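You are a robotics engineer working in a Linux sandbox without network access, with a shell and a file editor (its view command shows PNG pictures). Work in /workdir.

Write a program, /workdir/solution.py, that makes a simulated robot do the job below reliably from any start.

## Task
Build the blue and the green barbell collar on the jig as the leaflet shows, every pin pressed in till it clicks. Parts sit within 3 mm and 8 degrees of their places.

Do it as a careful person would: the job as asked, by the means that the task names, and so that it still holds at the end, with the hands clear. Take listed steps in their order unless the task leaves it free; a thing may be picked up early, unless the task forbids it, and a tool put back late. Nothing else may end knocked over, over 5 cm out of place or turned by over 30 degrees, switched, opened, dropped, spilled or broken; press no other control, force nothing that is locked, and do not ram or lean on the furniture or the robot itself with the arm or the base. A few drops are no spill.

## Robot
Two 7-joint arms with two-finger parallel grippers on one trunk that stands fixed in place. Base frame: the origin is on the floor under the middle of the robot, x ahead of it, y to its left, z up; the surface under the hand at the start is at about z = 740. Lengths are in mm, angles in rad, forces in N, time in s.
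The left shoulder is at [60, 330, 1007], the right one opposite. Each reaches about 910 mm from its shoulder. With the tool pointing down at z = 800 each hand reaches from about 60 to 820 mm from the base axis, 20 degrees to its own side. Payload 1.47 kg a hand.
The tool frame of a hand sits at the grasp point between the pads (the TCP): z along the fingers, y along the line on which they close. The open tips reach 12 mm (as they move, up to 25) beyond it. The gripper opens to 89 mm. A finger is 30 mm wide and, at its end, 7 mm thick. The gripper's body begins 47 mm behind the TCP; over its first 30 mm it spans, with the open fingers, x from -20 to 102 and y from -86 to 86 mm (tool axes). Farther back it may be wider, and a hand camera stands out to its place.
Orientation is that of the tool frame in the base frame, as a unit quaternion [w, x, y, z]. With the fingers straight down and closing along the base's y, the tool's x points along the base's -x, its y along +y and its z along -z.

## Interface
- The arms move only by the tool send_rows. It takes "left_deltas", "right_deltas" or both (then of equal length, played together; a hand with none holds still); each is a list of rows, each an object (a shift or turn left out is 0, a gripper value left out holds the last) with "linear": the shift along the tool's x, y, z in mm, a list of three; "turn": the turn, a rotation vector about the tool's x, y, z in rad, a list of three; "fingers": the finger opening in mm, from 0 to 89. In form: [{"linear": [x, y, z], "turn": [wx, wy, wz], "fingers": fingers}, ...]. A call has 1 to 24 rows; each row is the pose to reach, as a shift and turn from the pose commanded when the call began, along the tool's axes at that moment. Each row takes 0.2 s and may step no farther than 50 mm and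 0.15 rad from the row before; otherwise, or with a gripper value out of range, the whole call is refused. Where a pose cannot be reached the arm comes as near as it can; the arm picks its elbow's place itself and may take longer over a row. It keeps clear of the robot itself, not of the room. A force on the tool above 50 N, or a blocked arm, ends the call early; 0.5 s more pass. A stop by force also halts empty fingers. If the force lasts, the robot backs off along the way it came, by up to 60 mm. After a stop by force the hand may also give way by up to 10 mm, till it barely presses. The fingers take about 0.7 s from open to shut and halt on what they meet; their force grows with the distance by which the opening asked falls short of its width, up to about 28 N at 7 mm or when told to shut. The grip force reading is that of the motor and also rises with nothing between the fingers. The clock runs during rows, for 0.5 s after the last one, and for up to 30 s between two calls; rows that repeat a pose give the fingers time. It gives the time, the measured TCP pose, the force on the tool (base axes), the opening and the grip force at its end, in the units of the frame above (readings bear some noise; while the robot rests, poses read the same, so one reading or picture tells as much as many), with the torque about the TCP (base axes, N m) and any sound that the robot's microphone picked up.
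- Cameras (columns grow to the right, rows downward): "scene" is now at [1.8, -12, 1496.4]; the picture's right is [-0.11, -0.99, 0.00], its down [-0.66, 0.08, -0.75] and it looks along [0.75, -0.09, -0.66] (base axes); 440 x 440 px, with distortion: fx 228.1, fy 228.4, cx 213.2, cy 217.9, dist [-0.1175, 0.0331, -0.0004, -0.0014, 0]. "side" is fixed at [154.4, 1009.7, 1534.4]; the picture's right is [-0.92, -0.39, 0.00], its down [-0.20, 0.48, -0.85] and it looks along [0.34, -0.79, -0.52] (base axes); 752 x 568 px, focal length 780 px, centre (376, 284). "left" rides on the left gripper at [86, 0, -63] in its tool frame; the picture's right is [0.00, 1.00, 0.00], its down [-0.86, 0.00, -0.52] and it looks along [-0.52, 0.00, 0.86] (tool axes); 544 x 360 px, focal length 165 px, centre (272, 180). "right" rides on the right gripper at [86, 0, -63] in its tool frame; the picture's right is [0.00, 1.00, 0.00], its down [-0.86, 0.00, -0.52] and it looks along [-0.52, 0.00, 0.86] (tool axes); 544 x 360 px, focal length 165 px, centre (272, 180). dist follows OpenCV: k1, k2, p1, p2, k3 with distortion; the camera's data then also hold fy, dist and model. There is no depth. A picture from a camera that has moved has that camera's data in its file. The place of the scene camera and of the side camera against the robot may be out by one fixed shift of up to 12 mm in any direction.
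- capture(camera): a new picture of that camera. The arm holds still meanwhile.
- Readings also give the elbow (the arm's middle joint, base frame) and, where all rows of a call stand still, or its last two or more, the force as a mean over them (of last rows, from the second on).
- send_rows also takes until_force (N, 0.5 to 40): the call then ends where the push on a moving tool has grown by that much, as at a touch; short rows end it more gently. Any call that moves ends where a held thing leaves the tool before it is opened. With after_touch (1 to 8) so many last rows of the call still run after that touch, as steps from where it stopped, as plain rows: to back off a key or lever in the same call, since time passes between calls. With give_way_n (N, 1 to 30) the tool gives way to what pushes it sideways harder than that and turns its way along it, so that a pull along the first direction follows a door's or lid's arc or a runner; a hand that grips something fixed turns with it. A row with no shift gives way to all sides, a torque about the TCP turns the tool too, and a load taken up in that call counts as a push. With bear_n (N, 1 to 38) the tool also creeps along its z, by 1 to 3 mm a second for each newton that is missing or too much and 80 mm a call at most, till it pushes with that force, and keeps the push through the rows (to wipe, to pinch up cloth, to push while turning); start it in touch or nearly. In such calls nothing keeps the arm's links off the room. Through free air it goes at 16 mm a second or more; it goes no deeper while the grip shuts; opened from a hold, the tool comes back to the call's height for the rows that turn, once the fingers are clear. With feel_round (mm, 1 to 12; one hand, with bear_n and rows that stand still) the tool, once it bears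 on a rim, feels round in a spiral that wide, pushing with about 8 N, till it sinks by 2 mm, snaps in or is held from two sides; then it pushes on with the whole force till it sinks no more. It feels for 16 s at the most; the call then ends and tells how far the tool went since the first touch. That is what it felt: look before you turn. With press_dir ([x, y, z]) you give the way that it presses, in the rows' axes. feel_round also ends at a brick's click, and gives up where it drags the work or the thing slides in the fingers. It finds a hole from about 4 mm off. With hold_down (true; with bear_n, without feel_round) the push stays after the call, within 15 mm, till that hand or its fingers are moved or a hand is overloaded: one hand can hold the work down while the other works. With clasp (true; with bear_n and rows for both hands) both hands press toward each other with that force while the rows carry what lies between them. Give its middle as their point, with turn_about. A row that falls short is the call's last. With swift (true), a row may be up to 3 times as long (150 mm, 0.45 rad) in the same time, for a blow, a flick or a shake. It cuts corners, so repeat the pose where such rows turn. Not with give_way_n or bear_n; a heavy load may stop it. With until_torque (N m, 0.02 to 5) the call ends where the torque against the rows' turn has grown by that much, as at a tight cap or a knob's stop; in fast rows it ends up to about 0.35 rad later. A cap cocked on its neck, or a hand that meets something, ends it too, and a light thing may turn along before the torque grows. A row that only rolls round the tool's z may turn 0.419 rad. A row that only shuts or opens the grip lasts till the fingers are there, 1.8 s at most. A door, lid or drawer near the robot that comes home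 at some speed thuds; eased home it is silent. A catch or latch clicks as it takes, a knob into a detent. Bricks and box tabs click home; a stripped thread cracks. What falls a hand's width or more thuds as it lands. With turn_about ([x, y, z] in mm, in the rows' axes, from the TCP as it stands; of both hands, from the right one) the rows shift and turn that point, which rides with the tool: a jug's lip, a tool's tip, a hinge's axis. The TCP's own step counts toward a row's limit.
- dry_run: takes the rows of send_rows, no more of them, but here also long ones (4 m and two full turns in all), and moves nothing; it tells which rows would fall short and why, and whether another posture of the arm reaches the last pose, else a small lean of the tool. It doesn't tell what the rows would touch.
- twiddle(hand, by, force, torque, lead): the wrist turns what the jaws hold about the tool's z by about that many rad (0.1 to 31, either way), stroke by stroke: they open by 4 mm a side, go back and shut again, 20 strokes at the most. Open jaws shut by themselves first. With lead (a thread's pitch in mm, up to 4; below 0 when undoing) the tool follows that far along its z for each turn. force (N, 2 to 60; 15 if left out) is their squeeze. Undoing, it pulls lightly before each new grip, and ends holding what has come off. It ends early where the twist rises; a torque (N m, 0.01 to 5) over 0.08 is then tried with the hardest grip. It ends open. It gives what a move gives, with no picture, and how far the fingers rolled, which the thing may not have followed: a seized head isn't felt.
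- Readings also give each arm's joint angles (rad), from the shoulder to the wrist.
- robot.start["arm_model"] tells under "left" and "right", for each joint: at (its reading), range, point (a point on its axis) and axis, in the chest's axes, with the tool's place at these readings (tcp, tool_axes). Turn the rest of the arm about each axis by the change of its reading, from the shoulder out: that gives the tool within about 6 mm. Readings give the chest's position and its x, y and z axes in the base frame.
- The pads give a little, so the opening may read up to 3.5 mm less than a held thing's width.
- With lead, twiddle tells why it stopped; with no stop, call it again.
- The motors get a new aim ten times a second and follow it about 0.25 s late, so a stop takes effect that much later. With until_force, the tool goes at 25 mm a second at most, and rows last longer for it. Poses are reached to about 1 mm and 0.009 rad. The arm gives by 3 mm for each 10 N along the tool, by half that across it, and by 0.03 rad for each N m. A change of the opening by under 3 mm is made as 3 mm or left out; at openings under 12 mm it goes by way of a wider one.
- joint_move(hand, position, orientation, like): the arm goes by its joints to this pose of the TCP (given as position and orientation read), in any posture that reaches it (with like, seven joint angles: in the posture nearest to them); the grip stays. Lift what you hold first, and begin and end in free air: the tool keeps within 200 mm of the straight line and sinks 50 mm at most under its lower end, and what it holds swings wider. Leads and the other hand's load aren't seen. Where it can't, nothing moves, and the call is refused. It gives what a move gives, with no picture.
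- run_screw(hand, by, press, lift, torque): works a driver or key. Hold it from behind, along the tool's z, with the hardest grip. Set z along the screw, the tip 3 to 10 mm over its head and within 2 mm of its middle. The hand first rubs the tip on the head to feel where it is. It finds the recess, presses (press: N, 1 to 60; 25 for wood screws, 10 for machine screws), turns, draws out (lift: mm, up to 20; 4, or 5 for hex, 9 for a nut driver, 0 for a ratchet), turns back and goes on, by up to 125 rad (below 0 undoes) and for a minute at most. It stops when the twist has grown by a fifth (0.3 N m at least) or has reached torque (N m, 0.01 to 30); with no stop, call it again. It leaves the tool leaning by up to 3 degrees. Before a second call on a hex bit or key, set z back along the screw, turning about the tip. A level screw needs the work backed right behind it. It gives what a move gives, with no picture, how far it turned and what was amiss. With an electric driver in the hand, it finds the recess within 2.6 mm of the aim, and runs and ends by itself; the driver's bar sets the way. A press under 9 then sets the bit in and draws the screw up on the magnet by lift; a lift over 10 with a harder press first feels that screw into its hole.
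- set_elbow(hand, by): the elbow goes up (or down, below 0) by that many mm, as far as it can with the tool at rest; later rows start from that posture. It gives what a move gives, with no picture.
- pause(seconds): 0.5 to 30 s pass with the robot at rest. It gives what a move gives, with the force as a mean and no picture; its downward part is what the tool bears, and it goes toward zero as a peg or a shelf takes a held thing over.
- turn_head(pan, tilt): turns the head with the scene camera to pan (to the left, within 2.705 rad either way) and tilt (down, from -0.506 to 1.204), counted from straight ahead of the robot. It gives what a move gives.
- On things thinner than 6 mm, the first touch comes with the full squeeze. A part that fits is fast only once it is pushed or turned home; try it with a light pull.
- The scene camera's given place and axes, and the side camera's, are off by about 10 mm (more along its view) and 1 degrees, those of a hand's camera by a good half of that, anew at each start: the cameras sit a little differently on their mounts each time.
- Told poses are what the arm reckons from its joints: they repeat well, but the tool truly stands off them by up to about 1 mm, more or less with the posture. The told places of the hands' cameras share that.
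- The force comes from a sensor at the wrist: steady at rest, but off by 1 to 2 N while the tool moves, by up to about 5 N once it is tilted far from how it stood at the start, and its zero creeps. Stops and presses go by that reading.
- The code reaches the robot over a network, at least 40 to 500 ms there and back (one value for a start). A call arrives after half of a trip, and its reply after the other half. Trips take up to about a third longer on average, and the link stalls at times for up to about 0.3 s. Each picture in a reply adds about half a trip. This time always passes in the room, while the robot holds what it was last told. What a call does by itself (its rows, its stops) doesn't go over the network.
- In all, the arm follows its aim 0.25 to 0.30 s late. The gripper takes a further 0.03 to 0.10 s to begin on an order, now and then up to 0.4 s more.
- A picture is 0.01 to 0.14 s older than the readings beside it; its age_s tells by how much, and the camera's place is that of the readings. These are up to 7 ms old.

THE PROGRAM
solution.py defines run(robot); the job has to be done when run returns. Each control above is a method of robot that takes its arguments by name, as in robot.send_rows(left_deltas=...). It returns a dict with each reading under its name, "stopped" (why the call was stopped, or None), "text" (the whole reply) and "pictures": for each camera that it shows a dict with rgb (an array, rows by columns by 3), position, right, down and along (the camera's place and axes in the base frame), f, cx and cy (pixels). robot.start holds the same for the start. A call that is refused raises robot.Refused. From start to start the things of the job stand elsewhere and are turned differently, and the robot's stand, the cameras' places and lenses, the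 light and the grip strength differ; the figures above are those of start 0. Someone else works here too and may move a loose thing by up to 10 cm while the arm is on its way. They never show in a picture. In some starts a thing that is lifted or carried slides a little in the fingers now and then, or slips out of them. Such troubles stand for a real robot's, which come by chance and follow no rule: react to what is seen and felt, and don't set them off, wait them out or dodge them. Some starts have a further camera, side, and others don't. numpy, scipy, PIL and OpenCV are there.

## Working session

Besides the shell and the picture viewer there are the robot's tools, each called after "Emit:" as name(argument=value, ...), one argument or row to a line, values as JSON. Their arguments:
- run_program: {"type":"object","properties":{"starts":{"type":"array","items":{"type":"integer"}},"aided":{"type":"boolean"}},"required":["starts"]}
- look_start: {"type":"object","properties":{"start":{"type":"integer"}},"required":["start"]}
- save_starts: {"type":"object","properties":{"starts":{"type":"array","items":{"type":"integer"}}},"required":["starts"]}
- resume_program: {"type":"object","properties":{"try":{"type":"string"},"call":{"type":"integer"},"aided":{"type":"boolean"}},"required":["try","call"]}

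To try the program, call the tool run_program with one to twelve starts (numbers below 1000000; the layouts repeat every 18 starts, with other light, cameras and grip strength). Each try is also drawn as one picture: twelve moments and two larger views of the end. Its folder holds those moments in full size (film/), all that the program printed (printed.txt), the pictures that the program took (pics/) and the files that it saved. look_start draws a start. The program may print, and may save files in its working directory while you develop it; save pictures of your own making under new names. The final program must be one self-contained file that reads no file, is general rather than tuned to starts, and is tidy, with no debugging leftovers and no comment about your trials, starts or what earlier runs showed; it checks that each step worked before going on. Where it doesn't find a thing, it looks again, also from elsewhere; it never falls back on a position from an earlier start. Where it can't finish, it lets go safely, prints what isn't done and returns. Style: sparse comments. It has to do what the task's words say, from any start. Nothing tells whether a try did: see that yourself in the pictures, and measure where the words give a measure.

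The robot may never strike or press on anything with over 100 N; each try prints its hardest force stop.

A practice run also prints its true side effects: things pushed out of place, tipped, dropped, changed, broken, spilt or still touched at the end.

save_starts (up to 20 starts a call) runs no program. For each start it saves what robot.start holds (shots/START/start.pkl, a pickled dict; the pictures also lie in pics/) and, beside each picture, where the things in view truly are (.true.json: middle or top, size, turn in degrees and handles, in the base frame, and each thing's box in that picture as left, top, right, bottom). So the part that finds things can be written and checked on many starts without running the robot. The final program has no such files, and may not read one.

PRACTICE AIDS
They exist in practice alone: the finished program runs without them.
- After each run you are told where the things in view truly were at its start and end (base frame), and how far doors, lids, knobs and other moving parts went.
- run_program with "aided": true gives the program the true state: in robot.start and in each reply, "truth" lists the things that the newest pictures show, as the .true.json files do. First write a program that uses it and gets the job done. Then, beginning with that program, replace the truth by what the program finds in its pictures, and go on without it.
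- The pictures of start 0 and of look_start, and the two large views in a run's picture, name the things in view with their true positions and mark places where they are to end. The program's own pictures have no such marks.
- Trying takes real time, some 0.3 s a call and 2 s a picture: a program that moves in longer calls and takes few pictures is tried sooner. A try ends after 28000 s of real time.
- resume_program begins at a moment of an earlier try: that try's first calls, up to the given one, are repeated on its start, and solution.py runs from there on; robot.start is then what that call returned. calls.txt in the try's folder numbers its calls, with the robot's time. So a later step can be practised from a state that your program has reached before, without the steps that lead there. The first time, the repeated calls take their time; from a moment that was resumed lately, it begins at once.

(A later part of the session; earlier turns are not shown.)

```bash
cd /workdir; for n in 0 1 2 3 4 5 6 7 8 9; do echo "== $n $(grep END runs/019_start$n/log.txt)"; grep "SETBACK\|LOST\|SWEEP" runs/019_start$n/log.txt | sed 's/SWEEP.*/SWEEP/; s/(left hand)//; s/(right hand)//; s/stopped in row [0-9]* *//' | cut -c1-200 | awk '{$1="";$2="";print}' | cut -c1-60 | sort | uniq -c | sort -rn | head -8; done
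```

```text
== 0 1392 #1050 END real 1336.4
      5   SWEEP
      1   SETBACK the right arm fell short
      1   SETBACK the fingers did not get the hinge jaw
== 1  808 #618 END real 829.31
     26   SETBACK no arm reaches there
== 2  694 #504 END real 681.99
      2   SETBACK it does not go down into its place
      1   SETBACK : the held thing left the tool; the commanded pose
      1   LOST lever [571.9 254.7 865.9] 0.0 S21
== 3 4475 #2832 END real 3644.01
     25   SWEEP
      3   SETBACK : the held thing left the tool; the commanded pose
      1   LOST pin [437.4 354. 828.9] 0.0 S119
      1   LOST pin [436.8 273.9 854.1] 0.0 S114
      1   LOST pad [516.6 -41.6 858. ] 0.0 S206
== 4  514 #346 END real 530.8
      1   SETBACK : the held thing left the tool; the commanded pose
      1   LOST lever jaw [ 528.7 -220.6 854.2] 0.0 S16
== 5 1879 #1294 END real 1699.64
      1   SWEEP
== 6 1850 #1447 END real 1757.77
      5   SWEEP
      1   SETBACK it does not find its way in
      1   SETBACK : the force on the tool passed its limit at 50 N (
== 7 1264 #857 END real 1209.91
      2   SWEEP
      1   SETBACK the lever jaw is no longer where it was
== 8  632 #366 END real 595.75
      1   SETBACK the lever jaw is no longer where it was
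      1   SETBACK : the held thing left the tool; the commanded pose
      1   LOST lever jaw [ 543.8 -222.8 854.8] 0.0 S17
== 9 1290 #946 END real 1268.67
      1   SWEEP
      1   SETBACK it met something on the way down
```

```bash
cd /workdir; wc -l src/*.py; ls dev runs | head -150
```

```text
   88 src/a_geo.py
  219 src/b_shapes.py
  300 src/c_vision.py
  203 src/d_arm.py
   74 src/e_room.py
  173 src/f_bench.py
  236 src/g_plan.py
  217 src/h_scout.py
  404 src/i_job.py
 1914 total
dev:
base.py
build.py
cal.pkl
cal_proto.py
e1.py
e2.py
e3.py
e4.py
e5.py
e6.py
ed.py
f1.py
f2.py
f3.py
f4.py
fitshape.py
g1.py
g2.py
g3.py
h1.py
h2.py
h3.py
h4.py
h5.py
h6.py
h7.py
h8.py
lg.sh
lib.py
log.py
par1.pkl
par3.pkl
par4.pkl
parts.pkl
pinplans.py
pinset.py
plans.py
rect.py
res.sh
resume.py
resume.txt
show.py
x1.py
x2.py

runs:
002_start2
003_start0
004_start0
005_start0
006_start1
007_start13
007_start5
007_start7
007_start9
008_start0
008_start1
009_start18
009_start22
009_start26
009_start27
009_start28
009_start31
010_start15
010_start4
011_start15
012_start15
013_start15
013_start3
013_start4
014_start15
014_start4
015_start15
015_start4
016_start15
017_start15
017_start3
018_start15
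019_start0
019_start1
019_start2
019_start3
019_start4
019_start5
019_start6
019_start7
019_start8
019_start9
```

```bash
cd /workdir; cat src/a_geo.py src/b_shapes.py
```

```text
"""Builds the blue and the green barbell collar on the jig, in the leaflet's order.

Lengths are in mm, angles in rad unless called degrees, poses are 4 x 4 matrices in the base frame.
"""
import contextlib
import functools
import itertools
from collections import namedtuple

import cv2
import numpy as np
from scipy.spatial import ConvexHull
from scipy.spatial.transform import Rotation

X, Y, Z = np.eye(3)
inv, norm, rad = np.linalg.inv, np.linalg.norm, np.radians


class Setback(Exception):
    """A step did not work out, but may be tried again."""


class OutOfReach(Setback):
    """The arm cannot get to a pose."""


class Deadlock(Exception):
    """The job cannot go on."""


# ---------------------------------------------------------------- poses

def frame(axes, place):
    pose = np.eye(4)
    pose[:3, :3], pose[:3, 3] = axes, place
    return pose


def shift(place):
    return frame(np.eye(3), place)


def turn(vector):
    return frame(cv2.Rodrigues(np.array(vector, float))[0], 0)


def flat(x, y, z, yaw):
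    return shift((x, y, z)) @ turn(yaw * Z)


def about(point, motion):
    """Shifts by motion[:3] and turns by motion[3:] about the point."""
    return shift(point + motion[:3]) @ turn(motion[3:]) @ shift(-point)


def turn_of(pose):
    return Rotation.from_matrix(pose[:3, :3]).as_rotvec()


def moved(pose, points):
    return points @ pose[:3, :3].T + pose[:3, 3]


def unit(vectors):
    return vectors / (norm(vectors, axis=-1, keepdims=True) + 1e-9)


def wrap(angle):
    return (angle + np.pi) % (2 * np.pi) - np.pi


def swing(start, end):
    """The least turn that takes one direction to another."""
    axis = np.cross(start, end)
    if norm(axis) < 1e-6:
        axis = 1e-9 * X
    return axis / norm(axis) * np.arctan2(norm(axis), start @ end)


def lattice(*spans):
    return np.stack(np.meshgrid(*spans, indexing='ij'), -1).reshape(-1, len(spans)).astype(float)


def round_kernel(radius):
    return cv2.getStructuringElement(cv2.MORPH_ELLIPSE, (2 * radius + 1, 2 * radius + 1))


DOWN = turn(np.pi * Y)


# ---------------------------------------------------------------- shapes

def polar(radius, degrees):
    return radius * np.stack([np.cos(rad(degrees)), np.sin(rad(degrees))], -1)


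def bearing(vector):
    return np.degrees(np.arctan2(vector[1], vector[0]))


def arc(centre, radius, start, end, count):
    return centre + polar(radius, np.linspace(start, end, count))


def disc(centre, radius):
    return arc(centre, radius, 0, 360, 49 if radius > 15 else 25)[:-1]


def box(x0, x1, y0, y1):
    return np.array([(x0, y0), (x1, y0), (x1, y1), (x0, y1)], float)


def spun(outline, degrees):
    return np.array(outline, float) @ turn(rad(degrees) * Z)[:2, :2].T


def capsule(start, end, radius):
    way = bearing(np.subtract(end, start))
    return np.vstack([arc(end, radius, way - 90, way + 90, 9), arc(start, radius, way + 90, way + 270, 9)])


def prism(outline, low, high, top=None):
    """The lower and the upper rim of an upright prism or frustum, anticlockwise."""
    way = 1 if cv2.contourArea(np.float32(outline), True) > 0 else -1
    return tuple(np.c_[rim[::way], np.full(len(rim), z)]
                 for rim, z in ((outline, low), (outline if top is None else top, high)))


class Solid:
    """A shape made of prisms, with marks (outlines of holes) on their upper faces."""
    CELL = 0.3

    def __init__(self, prisms, marks=(), step=1.5, grain=1.2):
        corners = np.vstack([rim for rims in prisms for rim in rims])
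        self.low, self.high = corners.min(0), corners.max(0)
        self.levels = np.unique(corners[:, 2])
        width, depth = ((self.high - self.low)[:2] / self.CELL).astype(int) + 5
        self.slabs = np.zeros((len(self.levels) + 1, depth, width), np.uint8)
        for rims in prisms:
            slim = min(rims, key=lambda rim: np.ptp(rim[:, 0]))
            outline = np.int32(np.round(((slim - self.low)[:, :2] / self.CELL + 2) * 16))
            for k in np.nonzero((self.levels > rims[0][0, 2]) & (self.levels <= rims[1][0, 2]))[0]:
                cv2.fillPoly(self.slabs[k], [outline], 1, shift=4)
        cells = lattice(*[np.linspace(a + .1, b - .1, int((b - a) / grain) + 2) for a, b in zip(self.low, self.high)])
        cells = cells[self.holds(cells)]
        buried = np.all([self.holds(cells + way * grain) for way in (X, Y, Z, -X, -Y, -Z)], 0)
        self.middle, self.skin = cells.mean(0), cells[~buried]
        self.radius = norm(corners - self.middle, axis=1).max()
        self.hull = corners[ConvexHull(corners).vertices]
        edges = [edge for rims in prisms for edge in self.prism_edges(*rims, step)]
        for outline, z in marks:
            points, runs, _ = self.along_rim(prism(outline, z, z)[0], step)
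            edges.append((points, runs, 0 * runs + Z, 0 * runs + Z, np.ones(len(runs), bool)))
        self.points, self.runs, self.face_a, self.face_b, self.sharp = map(np.concatenate, zip(*edges))

    def holds(self, points):
        cell = np.rint((points[..., :2] - self.low[:2]) / self.CELL + 2).astype(int)
        return self.slabs[np.searchsorted(self.levels, points[..., 2]), cell[..., 1].clip(0, self.slabs.shape[1] - 1),
                          cell[..., 0].clip(0, self.slabs.shape[2] - 1)] > 0

    @staticmethod
    def along_rim(rim, step):
        sides = np.roll(rim, -1, 0) - rim
        ends = np.r_[0, np.cumsum(norm(sides, axis=1))]
        count = max(12, int(ends[-1] / step))
        way = (np.arange(count) + .5) / count * ends[-1]
        side = np.searchsorted(ends, way) - 1
        runs = unit(sides[side])
        return rim[side] + runs * (way - ends[side])[:, None], runs, side

    def prism_edges(self, low, top, step):
        """Points on the exposed convex edges, each with its direction, its two faces' normals and its sharpness."""
        sides = unit(np.roll(low, -1, 0) - low)
        faces = unit(np.cross(sides, top - low))
        for rim, up in ((low, -Z), (top, Z)):
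            points, runs, side = self.along_rim(rim, step)
            aside = .7 * (np.cross(runs, Z) - up)
            free = ~self.holds(points + aside) & ~self.holds(points - aside)
            yield points[free], runs[free], faces[side][free], 0 * runs[free] + up, free[free]
        count = int((top - low)[0, 2] / step)
        corner = np.repeat(np.nonzero(np.cross(np.roll(sides, 1, 0), sides)[:, 2] > 0)[0], count)
        share = (np.arange(len(corner)) % max(count, 1) + .5) / max(count, 1)
        runs, before, after = (top - low)[corner], faces[corner - 1], faces[corner]
        points = low[corner] + runs * share[:, None]
        free = ~self.holds(points + .7 * before) & ~self.holds(points + .7 * after)
        yield points[free], unit(runs[free]), before[free], after[free], np.sum(before * after, 1)[free] < .6

    def rests(self):
        """The ways in which it can lie on the level 0, the usual one first."""
        planes, poses = ConvexHull(self.hull).equations, []
        heights = -planes[:, 3] - planes[:, :3] @ self.middle
        for k in np.argsort(heights + 99 * (planes[:, 2] > -.99)):
            down = planes[k, :3]
            foot = self.middle + down * heights[k]
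            if (planes[:, :3] @ foot + planes[:, 3]).max() < .02 and all(pose[2, :3] @ down > -.93 for pose in poses):
                poses.append(shift(-planes[k, 3] * Z) @ turn(swing(down, -Z)))
        return poses

    def edges_from(self, eye):
        """Creases and outlines that face the eye, and points just clear of them."""
        front_a, front_b = (np.sum(face * (eye - self.points), 1) > 0 for face in (self.face_a, self.face_b))
        keep = (front_a != front_b) | (self.sharp & front_a)
        points = self.points[keep]
        return points, self.runs[keep], points + .7 * unit(self.face_a[keep] + self.face_b[keep])


# Collar parts share one frame: its origin is the foot of the jig's boss, x points right and y away.
BORE, RIM, HALF, TOP = 29.05, 38.86, 19.5, 39.5
KNUCKLES = polar(41.93, np.array([150, 30]))
POST, EYE = np.array([-16.75, -46]), np.array([16.75, -46])
HANDLE = np.array([(-26.3, -45.5), (-36, -38.8), (-47.8, -25), (-57.25, -18.2)])
SLOTS = {'hinge jaw': 90, 'catch jaw': 206.8, 'lever jaw': 333.2}
BOSS_TOP, PLATE, PITCH = 19.5, 10, 46
PIN_LENGTH, HEAD, PAD_HEIGHT = 42, 9, 40


def jaw_wall(start, end, slot, cuts=()):
    """Outline of a jaw's wall between two bearings, cut back around the given knuckles."""
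    rays = arc(0, 1, start, end, 100)
    outer = np.full(len(rays), RIM)
    for knuckle in cuts:
        depth = (rays @ knuckle) ** 2 - knuckle @ knuckle + 9.3 ** 2
        outer = np.where(depth > 0, np.minimum(outer, rays @ knuckle - np.sqrt(abs(depth))), outer)
    groove = [(10.56, 27.06), (10.56, 29.07), (4.82, 29.07), (6.62, 33.98)]
    groove = spun([(-x, y) for x, y in groove] + groove[::-1], slot - 90)
    return np.vstack([rays * outer[:, None], arc(0, BORE, end, slot + 21.3, 14)[:-1], groove,
                      arc(0, BORE, slot - 21.3, start, 14)[1:]])


def hinge_jaw():
    walls = [prism(jaw_wall(31.2, 148.8, 90), 0, HALF), prism(jaw_wall(31.2, 148.8, 90, KNUCKLES), HALF, TOP)]
    return Solid(walls + [prism(disc(k, 8.4), 0, HALF) for k in KNUCKLES], [(disc(k, 3.1), HALF) for k in KNUCKLES])


def side_jaw(with_post):
    mirror = np.array([1 if with_post else -1, 1])
    lug = np.vstack([arc(POST, 8.4, 160.3, 340.3, 13), POST + spun([(-14, 8.9), (-14, -8.9)], 250.3)])
    span = (151.2, 264.8, SLOTS['catch jaw'])
    prisms = [prism(jaw_wall(*span, KNUCKLES[:1]) * mirror, 0, 20.4), prism(jaw_wall(*span) * mirror, 20.4, TOP),
              prism(disc(KNUCKLES[0] * mirror, 8.4), 20.4, TOP), prism(lug * mirror, 0, 19.3)]
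    marks = [(disc(KNUCKLES[0] * mirror, 3.1), TOP)]
    if with_post:
        prisms += [prism(disc(POST, 4.05), 19.3, 35.9), prism(disc(POST, 4.05), 35.9, 37.7, disc(POST, 2.6))]
    else:
        marks.append((disc(EYE, 3.1), 19.3))
    return Solid(prisms, marks)


def locking_lever():
    notch = np.vstack([arc(POST, 9.5, 119.5, 423.5, 30), arc(POST, 4.45, 1.5, -178.5, 12)]) - (0, .9)
    bars = [capsule(EYE, (-7.9, -50.35), 4.57)] + [capsule(a, b, 4.56) for a, b in zip(HANDLE, HANDLE[1:])]
    return Solid([prism(outline, 0, HALF) for outline in [disc(EYE, 8.5), notch] + bars], [(disc(EYE, 3.05), HALF)])


def hinge_pin():
    """The origin lies under the head."""
    tip = HEAD - PIN_LENGTH
    return Solid([prism(disc(0, 5.9), 0, HEAD), prism(disc(0, 2.85), tip + 4, 0),
                  prism(disc(0, 1.4), tip, tip + 4, disc(0, 2.85))], step=1.0, grain=0.8)


def rubber_pad():
    """The origin lies at the foot of the plate's back, y points to the dovetail."""
    prisms = []
    for full, slim in ((box(-10, 10, -3, 0), box(-7.8, 7.8, -3, 0)),
                       (np.array([(-4.3, 0), (4.3, 0), (6, 5), (-6, 5)]),
                        np.array([(-2.6, 0), (2.6, 0), (4, 4.5), (-4, 4.5)]))):
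        prisms += [prism(slim, 0, 2.2, full), prism(full, 2.2, 37.8), prism(full, 37.8, PAD_HEIGHT, slim)]
    return Solid(prisms, step=1.2, grain=0.9)


def jig_plate():
    prisms = [prism(box(-140, 140, -78, 62), -9.4, -1.2)]
    for boss in ((-70, 0), (70, 0)):
        prisms += [prism(disc(boss, 25.05), -1.2, 17.3), prism(disc(boss, 25.05), 17.3, BOSS_TOP, disc(boss, 23.1))]
    return Solid(prisms, [(disc(screw, 3.55), .5) for screw in lattice((-131, 131), (-69, 53))], 3, 2)


def pad_rack():
    holes = [(disc(((k - 2.5) * PITCH, 48.2), 3.6), 34.9) for k in range(6)]
    return Solid([prism(box(-138, 138, -13.7, 34.3), 0, 15.9), prism(box(-138, 138, 34.3, 62.1), 0, 34.9)], holes, 3, 2)


def leaflet_board(height):
    """The leaflet up to that height, with the frames printed in its lowest row."""
    frames = [box(-203, 0, 10, 97), box(0, 203, 10, 97), box(32, 170, 14, 82)]
    return Solid([prism(box(-212, 212, 3, height), -3, 0)], [(outline, 0) for outline in frames], 6, 3)


SOLIDS = {'jig': jig_plate(), 'rack': pad_rack(), 'leaflet': leaflet_board(308), 'leaflet row': leaflet_board(97),
          'hinge jaw': hinge_jaw(), 'catch jaw': side_jaw(True), 'lever jaw': side_jaw(False),
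          'lever': locking_lever(), 'pin': hinge_pin(), 'pad': rubber_pad()}


class Thing:
    def __init__(self, kind, colour, pose):
        self.kind, self.colour, self.pose = kind, colour, pose
        self.solid, self.rough = SOLIDS[kind], False

    @property
    def middle(self):
        return moved(self.pose, self.solid.middle)

    def overlap(self, others):
        """The share of its skin that lies within the other things."""
        skin = moved(self.pose, self.solid.skin)
        return sum(other.solid.holds(moved(inv(other.pose), skin)).mean() for other in others if other is not self)
```

```bash
cd /workdir; cat src/c_vision.py src/d_arm.py
```

```text
# ---------------------------------------------------------------- pictures

CAMERA = frame(np.array([(0, 1, 0), (-.85586, 0, -.51721), (-.51721, 0, .85586)]).T, (86.15, 0, -62.7))
FINGER_PROFILE = ([(-.6, 1), (8.5, 1), (8.5, -19), (-.6, -19)], [(-.6, -17), (15, -17), (19, -41), (-.6, -41)],
                  [(2, -38), (22, -36), (40, -58), (42, -75), (2, -55)])
RAY = np.r_[0:10:.7, 10:130:1.6]


def fingertip(gap):
    """How far the fingertips reach beyond the TCP."""
    return np.sqrt(55 ** 2 - (35.465 - (89 - gap) / 2) ** 2) - 29.84


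def indices(pixels):
    return tuple(np.int32(np.round(pixels[:, ::-1])).T)


class View:
    """A picture from a hand camera. 'slip' corrects the place that the arm reckoned."""

    def __init__(self, arm, picture, gap):
        left, _, right = np.linalg.svd(np.array([picture[axis] for axis in ('right', 'down', 'along')]).T)
        self.told = frame(left @ right, picture['position']) @ inv(CAMERA)
        self.arm, self.gap, self.slip = arm, gap, np.zeros(3)
        self.focal, self.centre = picture['f'], np.array([picture['cx'], picture['cy']]) - .5
        self.image = cv2.GaussianBlur(np.float32(picture['rgb']), (0, 0), .6)
        self.size = np.array(self.image.shape[1::-1])
        self.maps, self.masked = {}, (None, None)

    @property
    def tool(self):
        return shift(self.slip + self.arm.offset) @ self.told

    @property
    def camera(self):
        return self.tool @ self.arm.mount

    def pixels(self, points):
        return self.centre + self.focal * points[..., :2] / np.maximum(points[..., 2:], 1)

    def project(self, points):
        return self.pixels(moved(inv(self.camera), points))

    def shows(self, pixels, border=2):
        return ((pixels > border) & (pixels < self.size - 1 - border)).all(-1)

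    def ray_to(self, pixel, level):
        """The point at that height which the pixel shows."""
        camera = self.camera
        ray = camera[:3, :3] @ np.r_[pixel - self.centre, self.focal]
        return camera[:3, 3] + ray * (level - camera[2, 3]) / min(ray[2], -1)

    def sees(self, points, hidden=None):
        """The share of the points that lie in the picture, and neither behind the gripper nor in the hidden part."""
        pixels = self.project(points)
        free = self.gripper_mask() == 0 if hidden is None else (self.gripper_mask() | hidden) == 0
        return free[indices(pixels[self.shows(pixels)])].sum() / len(points)

    def cover(self, things, margin):
        """The pixels that the things take up."""
        mask = np.zeros(self.image.shape[:2], np.uint8)
        for thing in things:
            pixels = self.project(moved(thing.pose, thing.solid.skin))
            mask[indices(pixels[self.shows(pixels, -.4)])] = 1
        return cv2.dilate(cv2.morphologyEx(mask, cv2.MORPH_CLOSE, round_kernel(3)), round_kernel(margin))

    def gripper_mask(self):
        if self.masked[0] is self.arm.mount:
            return self.masked[1]
        mask, tip, half = np.zeros(self.image.shape[:2], np.uint8), fingertip(self.gap), self.gap / 2
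        blocks = [lattice((-38, 39), (-55, 55), (-53, -75))]
        for side in (-1, 1):
            links = [[(half + y, tip + z) for y, z in outline] for outline in FINGER_PROFILE]
            links.append([(half + 2, tip - 42), (half + 40, tip - 58), (48, -88), (10, -76)])
            blocks += [np.array([(x, side * y, z) for x in (-wide, wide) for y, z in link])
                       for link, wide in zip(links, (17, 17, 20, 21))]
        for block in blocks:
            outline = self.pixels(moved(inv(self.arm.mount), block)).clip(-3000, 3000)
            cv2.fillConvexPoly(mask, cv2.convexHull(np.int32(np.round(outline))), 1)
        self.masked = self.arm.mount, mask
        return mask

    def in_sight(self, points, things, border):
        """The indices of the points that neither the gripper nor the things hide."""
        eye, pixels = self.camera[:3, 3], self.project(points)
        keep = np.nonzero(self.shows(pixels, border))[0]
        keep = keep[(self.gripper_mask()[indices(pixels[keep])] == 0) | (moved(inv(self.tool), points[keep])[:, 0] > 18)]
        for thing in dict.fromkeys(things):
            start, towards = points[keep], unit(eye - points[keep])
            along = np.sum((thing.middle - start) * towards, 1).clip(0, RAY[-1])
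            near = norm(start + towards * along[:, None] - thing.middle, axis=1) < thing.solid.radius
            rays = start[near, None] + towards[near, None] * RAY[:, None]
            near[near] = thing.solid.holds(moved(inv(thing.pose), rays)).any(1)
            keep = keep[~near]
        return keep

    def trace(self, thing, others, border):
        """The thing's edge points (in its own frame) that the camera can see, their pixels and the normals there."""
        points, runs, clear = thing.solid.edges_from(moved(inv(thing.pose), self.camera[:3, 3]))
        keep = self.in_sight(moved(thing.pose, clear), [thing] + others, border)
        pixels, ahead = (self.project(moved(thing.pose, points[keep] + step * runs[keep])) for step in (0, .1))
        return points[keep], pixels, unit(ahead - pixels)[:, ::-1] * (1, -1)

    def sample(self, thing, others, colour):
        """How much each pixel in which the thing should show looks like that material."""
        points = moved(thing.pose, thing.solid.skin[::2])
        points = points + 1.5 * unit(self.camera[:3, 3] - points)
        pixels = self.project(points[self.in_sight(points, [thing] + others, 2)])
        return self.material(colour)[indices(np.unique(np.round(pixels), axis=0))]

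    def find_steps(self, pixels, normals, reach):
        """How far along each normal the picture has an edge, and a weight for its contrast."""
        way = np.arange(-reach - 1, reach + 1.01, .5)
        line = pixels[:, None] + normals[:, None] * way[:, None]
        aside = .7 * normals[:, None, ::-1] * (1, -1)
        profile = sum(cv2.remap(self.image, np.float32(line + s * aside), None, cv2.INTER_CUBIC) for s in (-1, 1)) / 2
        slope = norm(profile[:, 2:] - profile[:, :-2], axis=2)
        before, here, after, way = slope[:, :-2], slope[:, 1:-1], slope[:, 2:], way[2:-2]
        score = np.where((here > before) & (here >= after), here ** .6 * np.exp(-(way / reach) ** 2), 0)
        best = np.arange(len(score)), score.argmax(1)
        before, here, after = before[best], here[best], after[best]
        offset = way[best[1]] + .25 * (before - after) / np.minimum(before - 2 * here + after, -1e-6)
        found = (score[best] > 0) & (here > 2)
        return np.where(found, offset, reach), np.where(found, np.minimum(here / 12, 1), 0)

    def material(self, colour):
        """For each pixel, from 0 to 1, how much it looks like that material."""
        if not self.maps:
            pixels = self.image[self.gripper_mask() == 0][::7]
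            light = pixels.mean(1)
            grey = pixels[(np.ptp(pixels, axis=1) < .4 * light) & (light >= np.percentile(light, 60))]
            white = np.median(grey if len(grey) > 100 else pixels, 0) + 1
            red, green, blue = cv2.split(np.float32(self.image / white))

            def over(a, b, low, high):
                return (((a - b) / (a + b + .06) - low) / (high - low)).clip(0, 1)
            self.maps = {'blue': over(blue, red, .08, .17) * over(blue, green, .03, .08),
                         'green': over(green, red, .06, .13) * over(green, blue, .02, .06),
                         'red': over(red, green, .09, .18) * over(blue - .25 * green, green - .25 * red, -.06, 0),
                         'wood': over(red, blue, .08, .18) * over(green, blue, .02, .07) * over(green, red, -.3, -.22)}
            plain, bright = 1 - sum(self.maps.values()).clip(0, 1), np.maximum(np.maximum(red, green), blue)
            self.maps['black'] = plain * over(1, bright, .3, .42)
            light = np.uint8(self.image.mean(2).clip(0, 255))
            level = np.float32(cv2.medianBlur(light, 27))
            self.maps['steel'] = plain * (cv2.GaussianBlur(abs(light - level), (0, 0), 1) / (level + 30) / .06 - .4).clip(0, 1)
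        return self.maps[colour]

    def ground(self, image, centre, half, cell):
        """Resamples an image onto a level square (rows along x, columns along y); also tells which cells show."""
        steps = np.arange(-int(half / cell), int(half / cell) + 1) * cell
        pixels = self.project(centre + lattice(steps, steps, [0])).reshape(len(steps), -1, 2)
        pixels = np.float32(pixels.clip(-9, 9999))
        known = cv2.remap(1 - self.gripper_mask(), pixels, None, cv2.INTER_NEAREST)
        return cv2.remap(image, pixels, None, cv2.INTER_LINEAR), known


def adjust(put, spread, pairs, scene, reaches):
    """Fits the numbers that put() applies, with their expected spread, so that each (view, thing) pair's
    edges lie on the picture's. Returns the share of edge points that agree, and their count."""
    numbers, prior = np.zeros(len(spread)), np.array(spread, float) ** -2
    share = count = 0
    for reach in reaches:
        put(numbers)
        found = []
        for view, thing in pairs:
            points, pixels, normals = view.trace(thing, scene, reach + 3)
            if len(points) > 3:
                found.append((view, thing, points, pixels, normals) + view.find_steps(pixels, normals, reach))
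        if not found:
            return 0, 0
        offsets, weights = (np.concatenate([item[k] for item in found]) for k in (5, 6))
        slopes = np.zeros((len(offsets), len(numbers)))
        for k, probe in enumerate(np.eye(len(numbers)) * 1e-4):
            put(numbers + probe)
            slopes[:, k] = np.concatenate([np.sum((view.project(moved(thing.pose, points)) - pixels) * normals, 1)
                                           for view, thing, points, pixels, normals, _, _ in found]) / 1e-4
        step = 0 * numbers
        for width in np.array([3, 3, 2, 1, 1, 1]) * max(.3, .15 * reach):
            weighted = slopes.T * weights / (1 + ((offsets - slopes @ step) / width) ** 2)
            step = np.linalg.solve(weighted @ slopes + np.diag(prior), weighted @ offsets - prior * numbers)
        numbers += step
        share, count = np.mean((abs(offsets - slopes @ step) < .7) & (weights > 0)), len(offsets)
    put(numbers)
    return share, count


def fit_pose(thing, views, scene, reaches, spread=(20, 20, 1e-3, 1e-5, 1e-5, .5)):
    """Moves the thing onto its edges in the views; by default it stays level at its height."""
    start, middle = thing.pose, thing.middle

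    def put(motion):
        thing.pose = about(middle, motion) @ start
    return adjust(put, spread, [(view, thing) for view in views], scene, reaches)


def support(thing, views, scene):
    """The share of the thing's visible edge points that lie on a clear edge in the views, and their count."""
    hits = [np.zeros(0)]
    for view in views:
        points, pixels, normals = view.trace(thing, scene, 5)
        if len(points):
            offsets, weights = view.find_steps(pixels, normals, 2)
            hits.append(weights * (abs(offsets) < .8))
    hits = np.concatenate(hits)
    return hits.sum() / max(len(hits), 20), len(hits)


def cast(eye, points, spot, cell):
    """Where the rays from the eye through the points meet the spot's level, in cells from the spot."""
    hits = eye + (points - eye) * ((eye[2] - spot[2]) / np.maximum(eye[2] - points[:, 2], 20))[:, None]
    return (hits - spot)[:, :2] / cell


def scatter(cells, values, size):
    grid = np.zeros((2 * size + 1, 2 * size + 1) + values.shape[1:], np.float32)
    keep = (abs(cells) < size).all(1)
    np.add.at(grid, tuple(np.int32(np.round(cells[keep] + size)).T), values[keep])
    return grid


def doubled(vectors):
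    """Directions with their angle doubled, so that opposite ones agree."""
    x, y = np.moveaxis(unit(vectors), -1, 0)
    return np.stack([x * x - y * y, 2 * x * y], -1)


class OutlineCue:
    """Matches a shape's outline with the patches of one material."""

    def __init__(self, colour):
        self.colour = colour

    def ground(self, view, spot, half, cell):
        likeness, known = view.ground(view.material(self.colour), spot, half, cell)
        return np.float32((2 * likeness - 1) * known)

    def stencil(self, eye, solid, pose, spot, cell, limit):
        cells = cast(eye, moved(pose, solid.skin), spot, cell)
        size = min(limit, int(abs(cells).max()) + 5)
        inside = np.zeros((2 * size + 1, 2 * size + 1), np.uint8)
        inside[tuple(np.int32(np.round(cells.clip(-size, size) + size)).T)] = 1
        inside = cv2.morphologyEx(inside, cv2.MORPH_CLOSE, round_kernel(1))
        around = cv2.dilate(inside, round_kernel(3)) - inside
        return np.float32(inside / inside.sum() - around / max(around.sum(), 1)) / 2


class EdgeCue:
    """Matches the directions of a shape's edges with those in the picture."""

    def slopes(self, view, spot, half, cell):
        light, known = view.ground(np.log(view.image.mean(2) + 10), spot, half, cell)
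        return np.dstack([cv2.Sobel(light, -1, 0, 1), cv2.Sobel(light, -1, 1, 0)]) / 8, known

    def ground(self, view, spot, half, cell):
        slope, known = self.slopes(view, spot, half, cell)
        weight = np.tanh(norm(slope, axis=2) / .03) ** 2 * cv2.erode(known, round_kernel(2))
        return cv2.GaussianBlur(np.float32(doubled(slope) * weight[..., None]), (0, 0), .7)

    def stencil(self, eye, solid, pose, spot, cell, limit):
        points, runs, _ = solid.edges_from(moved(inv(pose), eye))
        cells = cast(eye, moved(pose, points), spot, cell)
        ways = cast(eye, moved(pose, points + .1 * runs), spot, cell) - cells
        return scatter(cells, -doubled(ways) / len(cells), min(limit, int(abs(cells).max()) + 2))


class DetailCue(EdgeCue):
    """Matches the edges of a small thing, heeding neither soft shadows nor the edges of the other things."""

    def __init__(self, others):
        self.others = others

    def slopes(self, view, spot, half, cell):
        slope, known = super().slopes(view, spot, half, cell)
        known &= view.ground(1 - view.cover(self.others, 0), spot, half, cell)[0]
        return slope - cv2.GaussianBlur(slope * known[..., None], (0, 0), 3), known

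    def ground(self, view, spot, half, cell):
        directions = super().ground(view, spot, half, cell)
        return directions - cv2.GaussianBlur(directions, (0, 0), 7)


def match(views, cue, solid, stances, centre, leeway, cell=2.0):
    """Slides the solid in each stance over the ground near the centre: (score, pose), the best first."""
    results, grounds = [], {}
    slack, limit = int(leeway / cell), int(2 * solid.radius / cell) + 6
    for stance in stances:
        middle = moved(stance, solid.middle)
        spot = np.r_[centre[:2], round(middle[2])]
        if spot[2] not in grounds:
            grounds[spot[2]] = [cue.ground(view, spot, (slack + limit + .5) * cell, cell) for view in views]
        pose, scores = shift((spot - middle) * (1, 1, 0)) @ stance, 0
        for view, ground in zip(views, grounds[spot[2]]):
            stencil = cue.stencil(view.camera[:3, 3], solid, pose, spot, cell, limit)
            window = slice(limit - len(stencil) // 2, 2 * slack + limit + len(stencil) // 2 + 1)
            scores = scores + cv2.matchTemplate(ground[window, window], stencil, cv2.TM_CCORR) / len(views)
        best = np.array(np.unravel_index(scores.argmax(), scores.shape))
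        results.append((float(scores.max()), shift(np.r_[(best - slack) * cell, 0]) @ pose))
    return sorted(results, key=lambda result: -result[0])


# ---------------------------------------------------------------- arms

def stance_of(pose):
    """Splits a tool pose into its place, its lean from straight down and its yaw."""
    lean = swing(-Z, pose[:3, 2])
    upright = turn(-lean) @ pose @ DOWN
    return np.r_[pose[:3, 3], lean[:2], np.arctan2(upright[1, 0], upright[0, 0])]


def pose_of(stance):
    return shift(stance[:3]) @ turn((stance[3], stance[4], 0)) @ turn(stance[5] * Z) @ DOWN


def steps_between(start, end, stride=45, twist=.14):
    """Stances from after the start to the end, no farther apart than a row may step."""
    way = end - start
    count = int(max(norm(way[:3]) / stride, (norm(way[3:5]) + abs(way[5])) / twist)) + 1
    return [start + way * k / count for k in range(1, count + 1)]


def row(start, pose):
    step = inv(start) @ pose
    return {'linear': step[:3, 3].tolist(), 'turn': turn_of(step).tolist()}


class Link:
    """The robot and its latest readings."""

    def __init__(self, robot):
        self.robot, self.readings, self.clicks = robot, robot.start, 0

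    def call(self, control, **arguments):
        try:
            self.readings = getattr(self.robot, control)(**arguments)
        except self.robot.Refused as refusal:
            raise Setback(f'{control} was refused: {refusal}') from None
        self.clicks += any(sound in str(self.readings.get('heard')) for sound in ('snap', 'click'))
        return self.readings


class Arm:
    def __init__(self, link, side):
        self.link, self.side, self.sign = link, side, 1 if side == 'left' else -1
        start = link.robot.start
        self.shoulder = (np.array(start['chest position'])
                         + np.array(start['arm_model'][side]['point'][1]) @ np.array(start['chest axes']))
        self.waiting = flat(300, self.sign * 560, 1020, self.sign * rad(90)) @ DOWN
        self.mount, self.offset, self.bias, self.skews = CAMERA, np.zeros(3), np.zeros(3), []
        self.load, self.held, self.width = None, None, 0

    def read(self, name):
        return np.array(self.link.readings[f'{self.side}_{name}'], float)

    @property
    def gap(self):
        return float(self.read('finger_gap'))

    @property
    def waits(self):
        return norm((self.pose - self.waiting)[:3, 3]) < 40

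    @property
    def holds(self):
        return self.load is not None and abs(self.gap - self.width) < 3

    @property
    def pose(self):
        w, x, y, z = self.read('orientation')
        return frame(Rotation.from_quat((x, y, z, w)).as_matrix(), self.read('position') + self.bias + self.offset)

    def wrist(self, pose):
        """With the elbow up, roughly: where the sixth joint lies, how far the seventh is turned, and how far the wrist
        is from being straight or bent backwards."""
        back = pose[:3, 3] - 247 * pose[:3, 2]
        out = unit((back - self.shoulder) * (1, 1, 0))
        line = back - 70 * out - self.shoulder
        slope = np.arctan2(line[2], line @ out) - np.arccos(np.clip((norm(line) ** 2 + 34600) / (702 * norm(line)), -1, 1))
        forearm, side = out * np.cos(slope + .45) + Z * np.sin(slope + .45), np.array([-out[1], out[0], 0])
        x, y, _ = -forearm @ pose[:3, :3]
        bend = np.hypot(pose[:3, 2] @ side, max(0, pose[:3, 2] @ np.cross(side, forearm)))
        return back + 76 * unit(pose[:3, :2] @ (x, y)), wrap(self.sign * np.arctan2(y, x) - np.pi), bend

    def stretch(self, pose):
        return norm(self.wrist(pose)[0] - self.shoulder)

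    def strain(self, pose):
        """A cost that grows near the ends of the arm's reach and of the wrist's turn."""
        joint, roll, bend = self.wrist(pose)
        stretch = norm(joint - self.shoulder)
        if not 230 < stretch < 643 or abs(roll) > 2.95 or bend < .33:
            return np.inf
        return max(0, stretch - 610) / 25 + max(0, 300 - stretch) / 40 + 2 * max(0, abs(roll) - 2.4) + 8 * max(0, .6 - bend)

    def wound(self, start, roll, pose):
        """The pose as a stance, with the yaw that keeps the wrist within its turn on the way there."""
        end = stance_of(pose)
        end[5] = start[5] + wrap(end[5] - start[5])
        for share in np.linspace(0, 1, 7):
            roll += wrap(self.wrist(pose_of(start + (end - start) * share))[1] - roll)
        end[5] += self.sign * (wrap(roll) - roll)
        return end

    def stances(self, poses):
        """The present stance and those of the poses."""
        chain, roll = [stance_of(self.pose)], self.read('joint angles')[6]
        for pose in poses:
            chain.append(self.wound(chain[-1], roll, pose))
            roll = self.wrist(pose)[1]
        return chain

    def reaches(self, chain):
        """Whether the arm, as it stands, could follow the chain of stances."""
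        legs = [(a, b) for a, b in zip(chain, chain[1:]) if norm(b - a) > 1e-3]
        for twist in (.5, .8, 1.2, 2):
            poses = [pose_of(step) for a, b in legs for step in steps_between(a, b, 900, twist)]
            if len(poses) <= 24:
                break
        rows, last = [row(self.pose, pose) for pose in poses], 0 * X
        for step in rows:
            turns = step['turn'] - np.outer((0, 2 * np.pi), unit(np.array(step['turn'])))
            last = turns[norm(turns - last, axis=1).argmin()]
            step['turn'] = last.tolist()
        try:
            answer = self.link.robot.dry_run(**{f'{self.side}_deltas': rows})
        except self.link.robot.Refused as refusal:
            LOG('dry run refused', refusal)
            return True
        if answer.get(f'{self.side} hand would fall short'): LOG('   dry', len(poses), self.read('joint angles'), answer['text'][:250])
        return not answer.get(f'{self.side} hand would fall short')

    def run(self, chain, fingers=None, rest=0, stride=45, **options):
        """Moves through a chain of stances. Returns whether it ended at the force that the options ask for."""
        poses = [pose_of(step) for a, b in zip(chain, chain[1:]) for step in steps_between(a, b, stride)]
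        poses += poses[-1:] * rest
        aim, grip = pose_of(chain[0]), {} if fingers is None else {'fingers': float(np.clip(fingers, 0, 89))}
        while poses:
            batch, poses = poses[:22], poses[22:]
            rows = {f'{self.side}_deltas': [{**row(aim, pose), **grip} for pose in batch]}
            reply, aim = self.link.call('send_rows', **rows, **options), batch[-1]
            if 'as was asked' in str(reply['stopped']):
                return True
            if reply['stopped']:
                raise Setback(reply['stopped'])
            miss = inv(aim) @ self.pose
            if 'out of reach' in reply['text'] and max(norm(miss[:3, 3]), 60 * norm(turn_of(miss))) > (2 if options else 12):
                raise OutOfReach(f'the {self.side} arm fell short')
        return False

    def move(self, pose, fingers=None, rest=0, stride=45):
        self.run(self.stances([pose]), fingers, rest, stride)

    def settle(self, pose, within=.3):
        """Moves to a pose nearby and corrects what the arm misses it by."""
        for _ in range(4):
            if self.run(self.stances([pose]), rest=1, stride=5, until_force=4):
                raise Setback('the hand met something')
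            miss = inv(pose) @ self.pose
            if norm(miss[:3, 3]) < within and norm(turn_of(miss)) < within / 50:
                return
        if norm(miss[:3, 3]) > 2.5:
            raise OutOfReach(f'the {self.side} arm fell short')

    def feel(self, way, force, stride=5):
        """Shifts the tool till it meets that force. Returns how far it stayed from the end of the way."""
        end = shift(way) @ self.pose
        self.run(self.stances([end]), stride=stride, until_force=force)
        return float((end - self.pose)[:3, 3] @ unit(way))

    def press(self, depth, force):
        """Pushes straight down till it clicks, at most that far and that hard, and backs off. Returns how far it got.

        Under load the arm creeps sideways and would drag the work along, so each short step steers against that."""
        start, zero, clicks = self.pose[:3, 3], self.read('force'), self.link.clicks
        asked = gone = load = np.zeros(3)
        while self.link.clicks == clicks and load[2] < force and -gone[2] < depth and -asked[2] < depth + 1.5 * force:
            step = np.r_[(.15 * load - .6 * gone)[:2].clip(-1.5, 1.5), -2.2]
            self.move(shift(step) @ self.pose, rest=2)
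            asked, gone, load = asked + step, self.pose[:3, 3] - start, self.read('force') - zero
            LOG('  push', gone, load, self.link.clicks - clicks)
        self.move(shift(gone - asked + 2 * Z) @ self.pose, stride=6)
        return -gone[2]

    def grip(self, opening):
        self.link.call('send_rows', **{f'{self.side}_deltas': [{'fingers': float(np.clip(opening, 0, 89))}] * 2})
        return self.gap

    def unfold(self):
        """Goes to the waiting place by the joints, which leaves the elbow up."""
        x, y, z, w = Rotation.from_matrix(self.waiting[:3, :3]).as_quat()
        self.link.call('joint_move', hand=self.side, position=self.waiting[:3, 3].tolist(), orientation=[w, x, y, z],
                       like=[-.15, -.35, 0, 2.3, 0, 1.2, -1.9])

    def look(self):
        view = View(self, self.link.robot.capture(camera=self.side)['pictures'][self.side], self.gap)
        self.skews.append(view.told[:3, 3] - self.read('position'))
        self.trust(view)
        return view

    def trust(self, view):
        """Reckons the tool's place from now on as the view does."""
        self.bias = np.median(self.skews, 0) + view.slip
```

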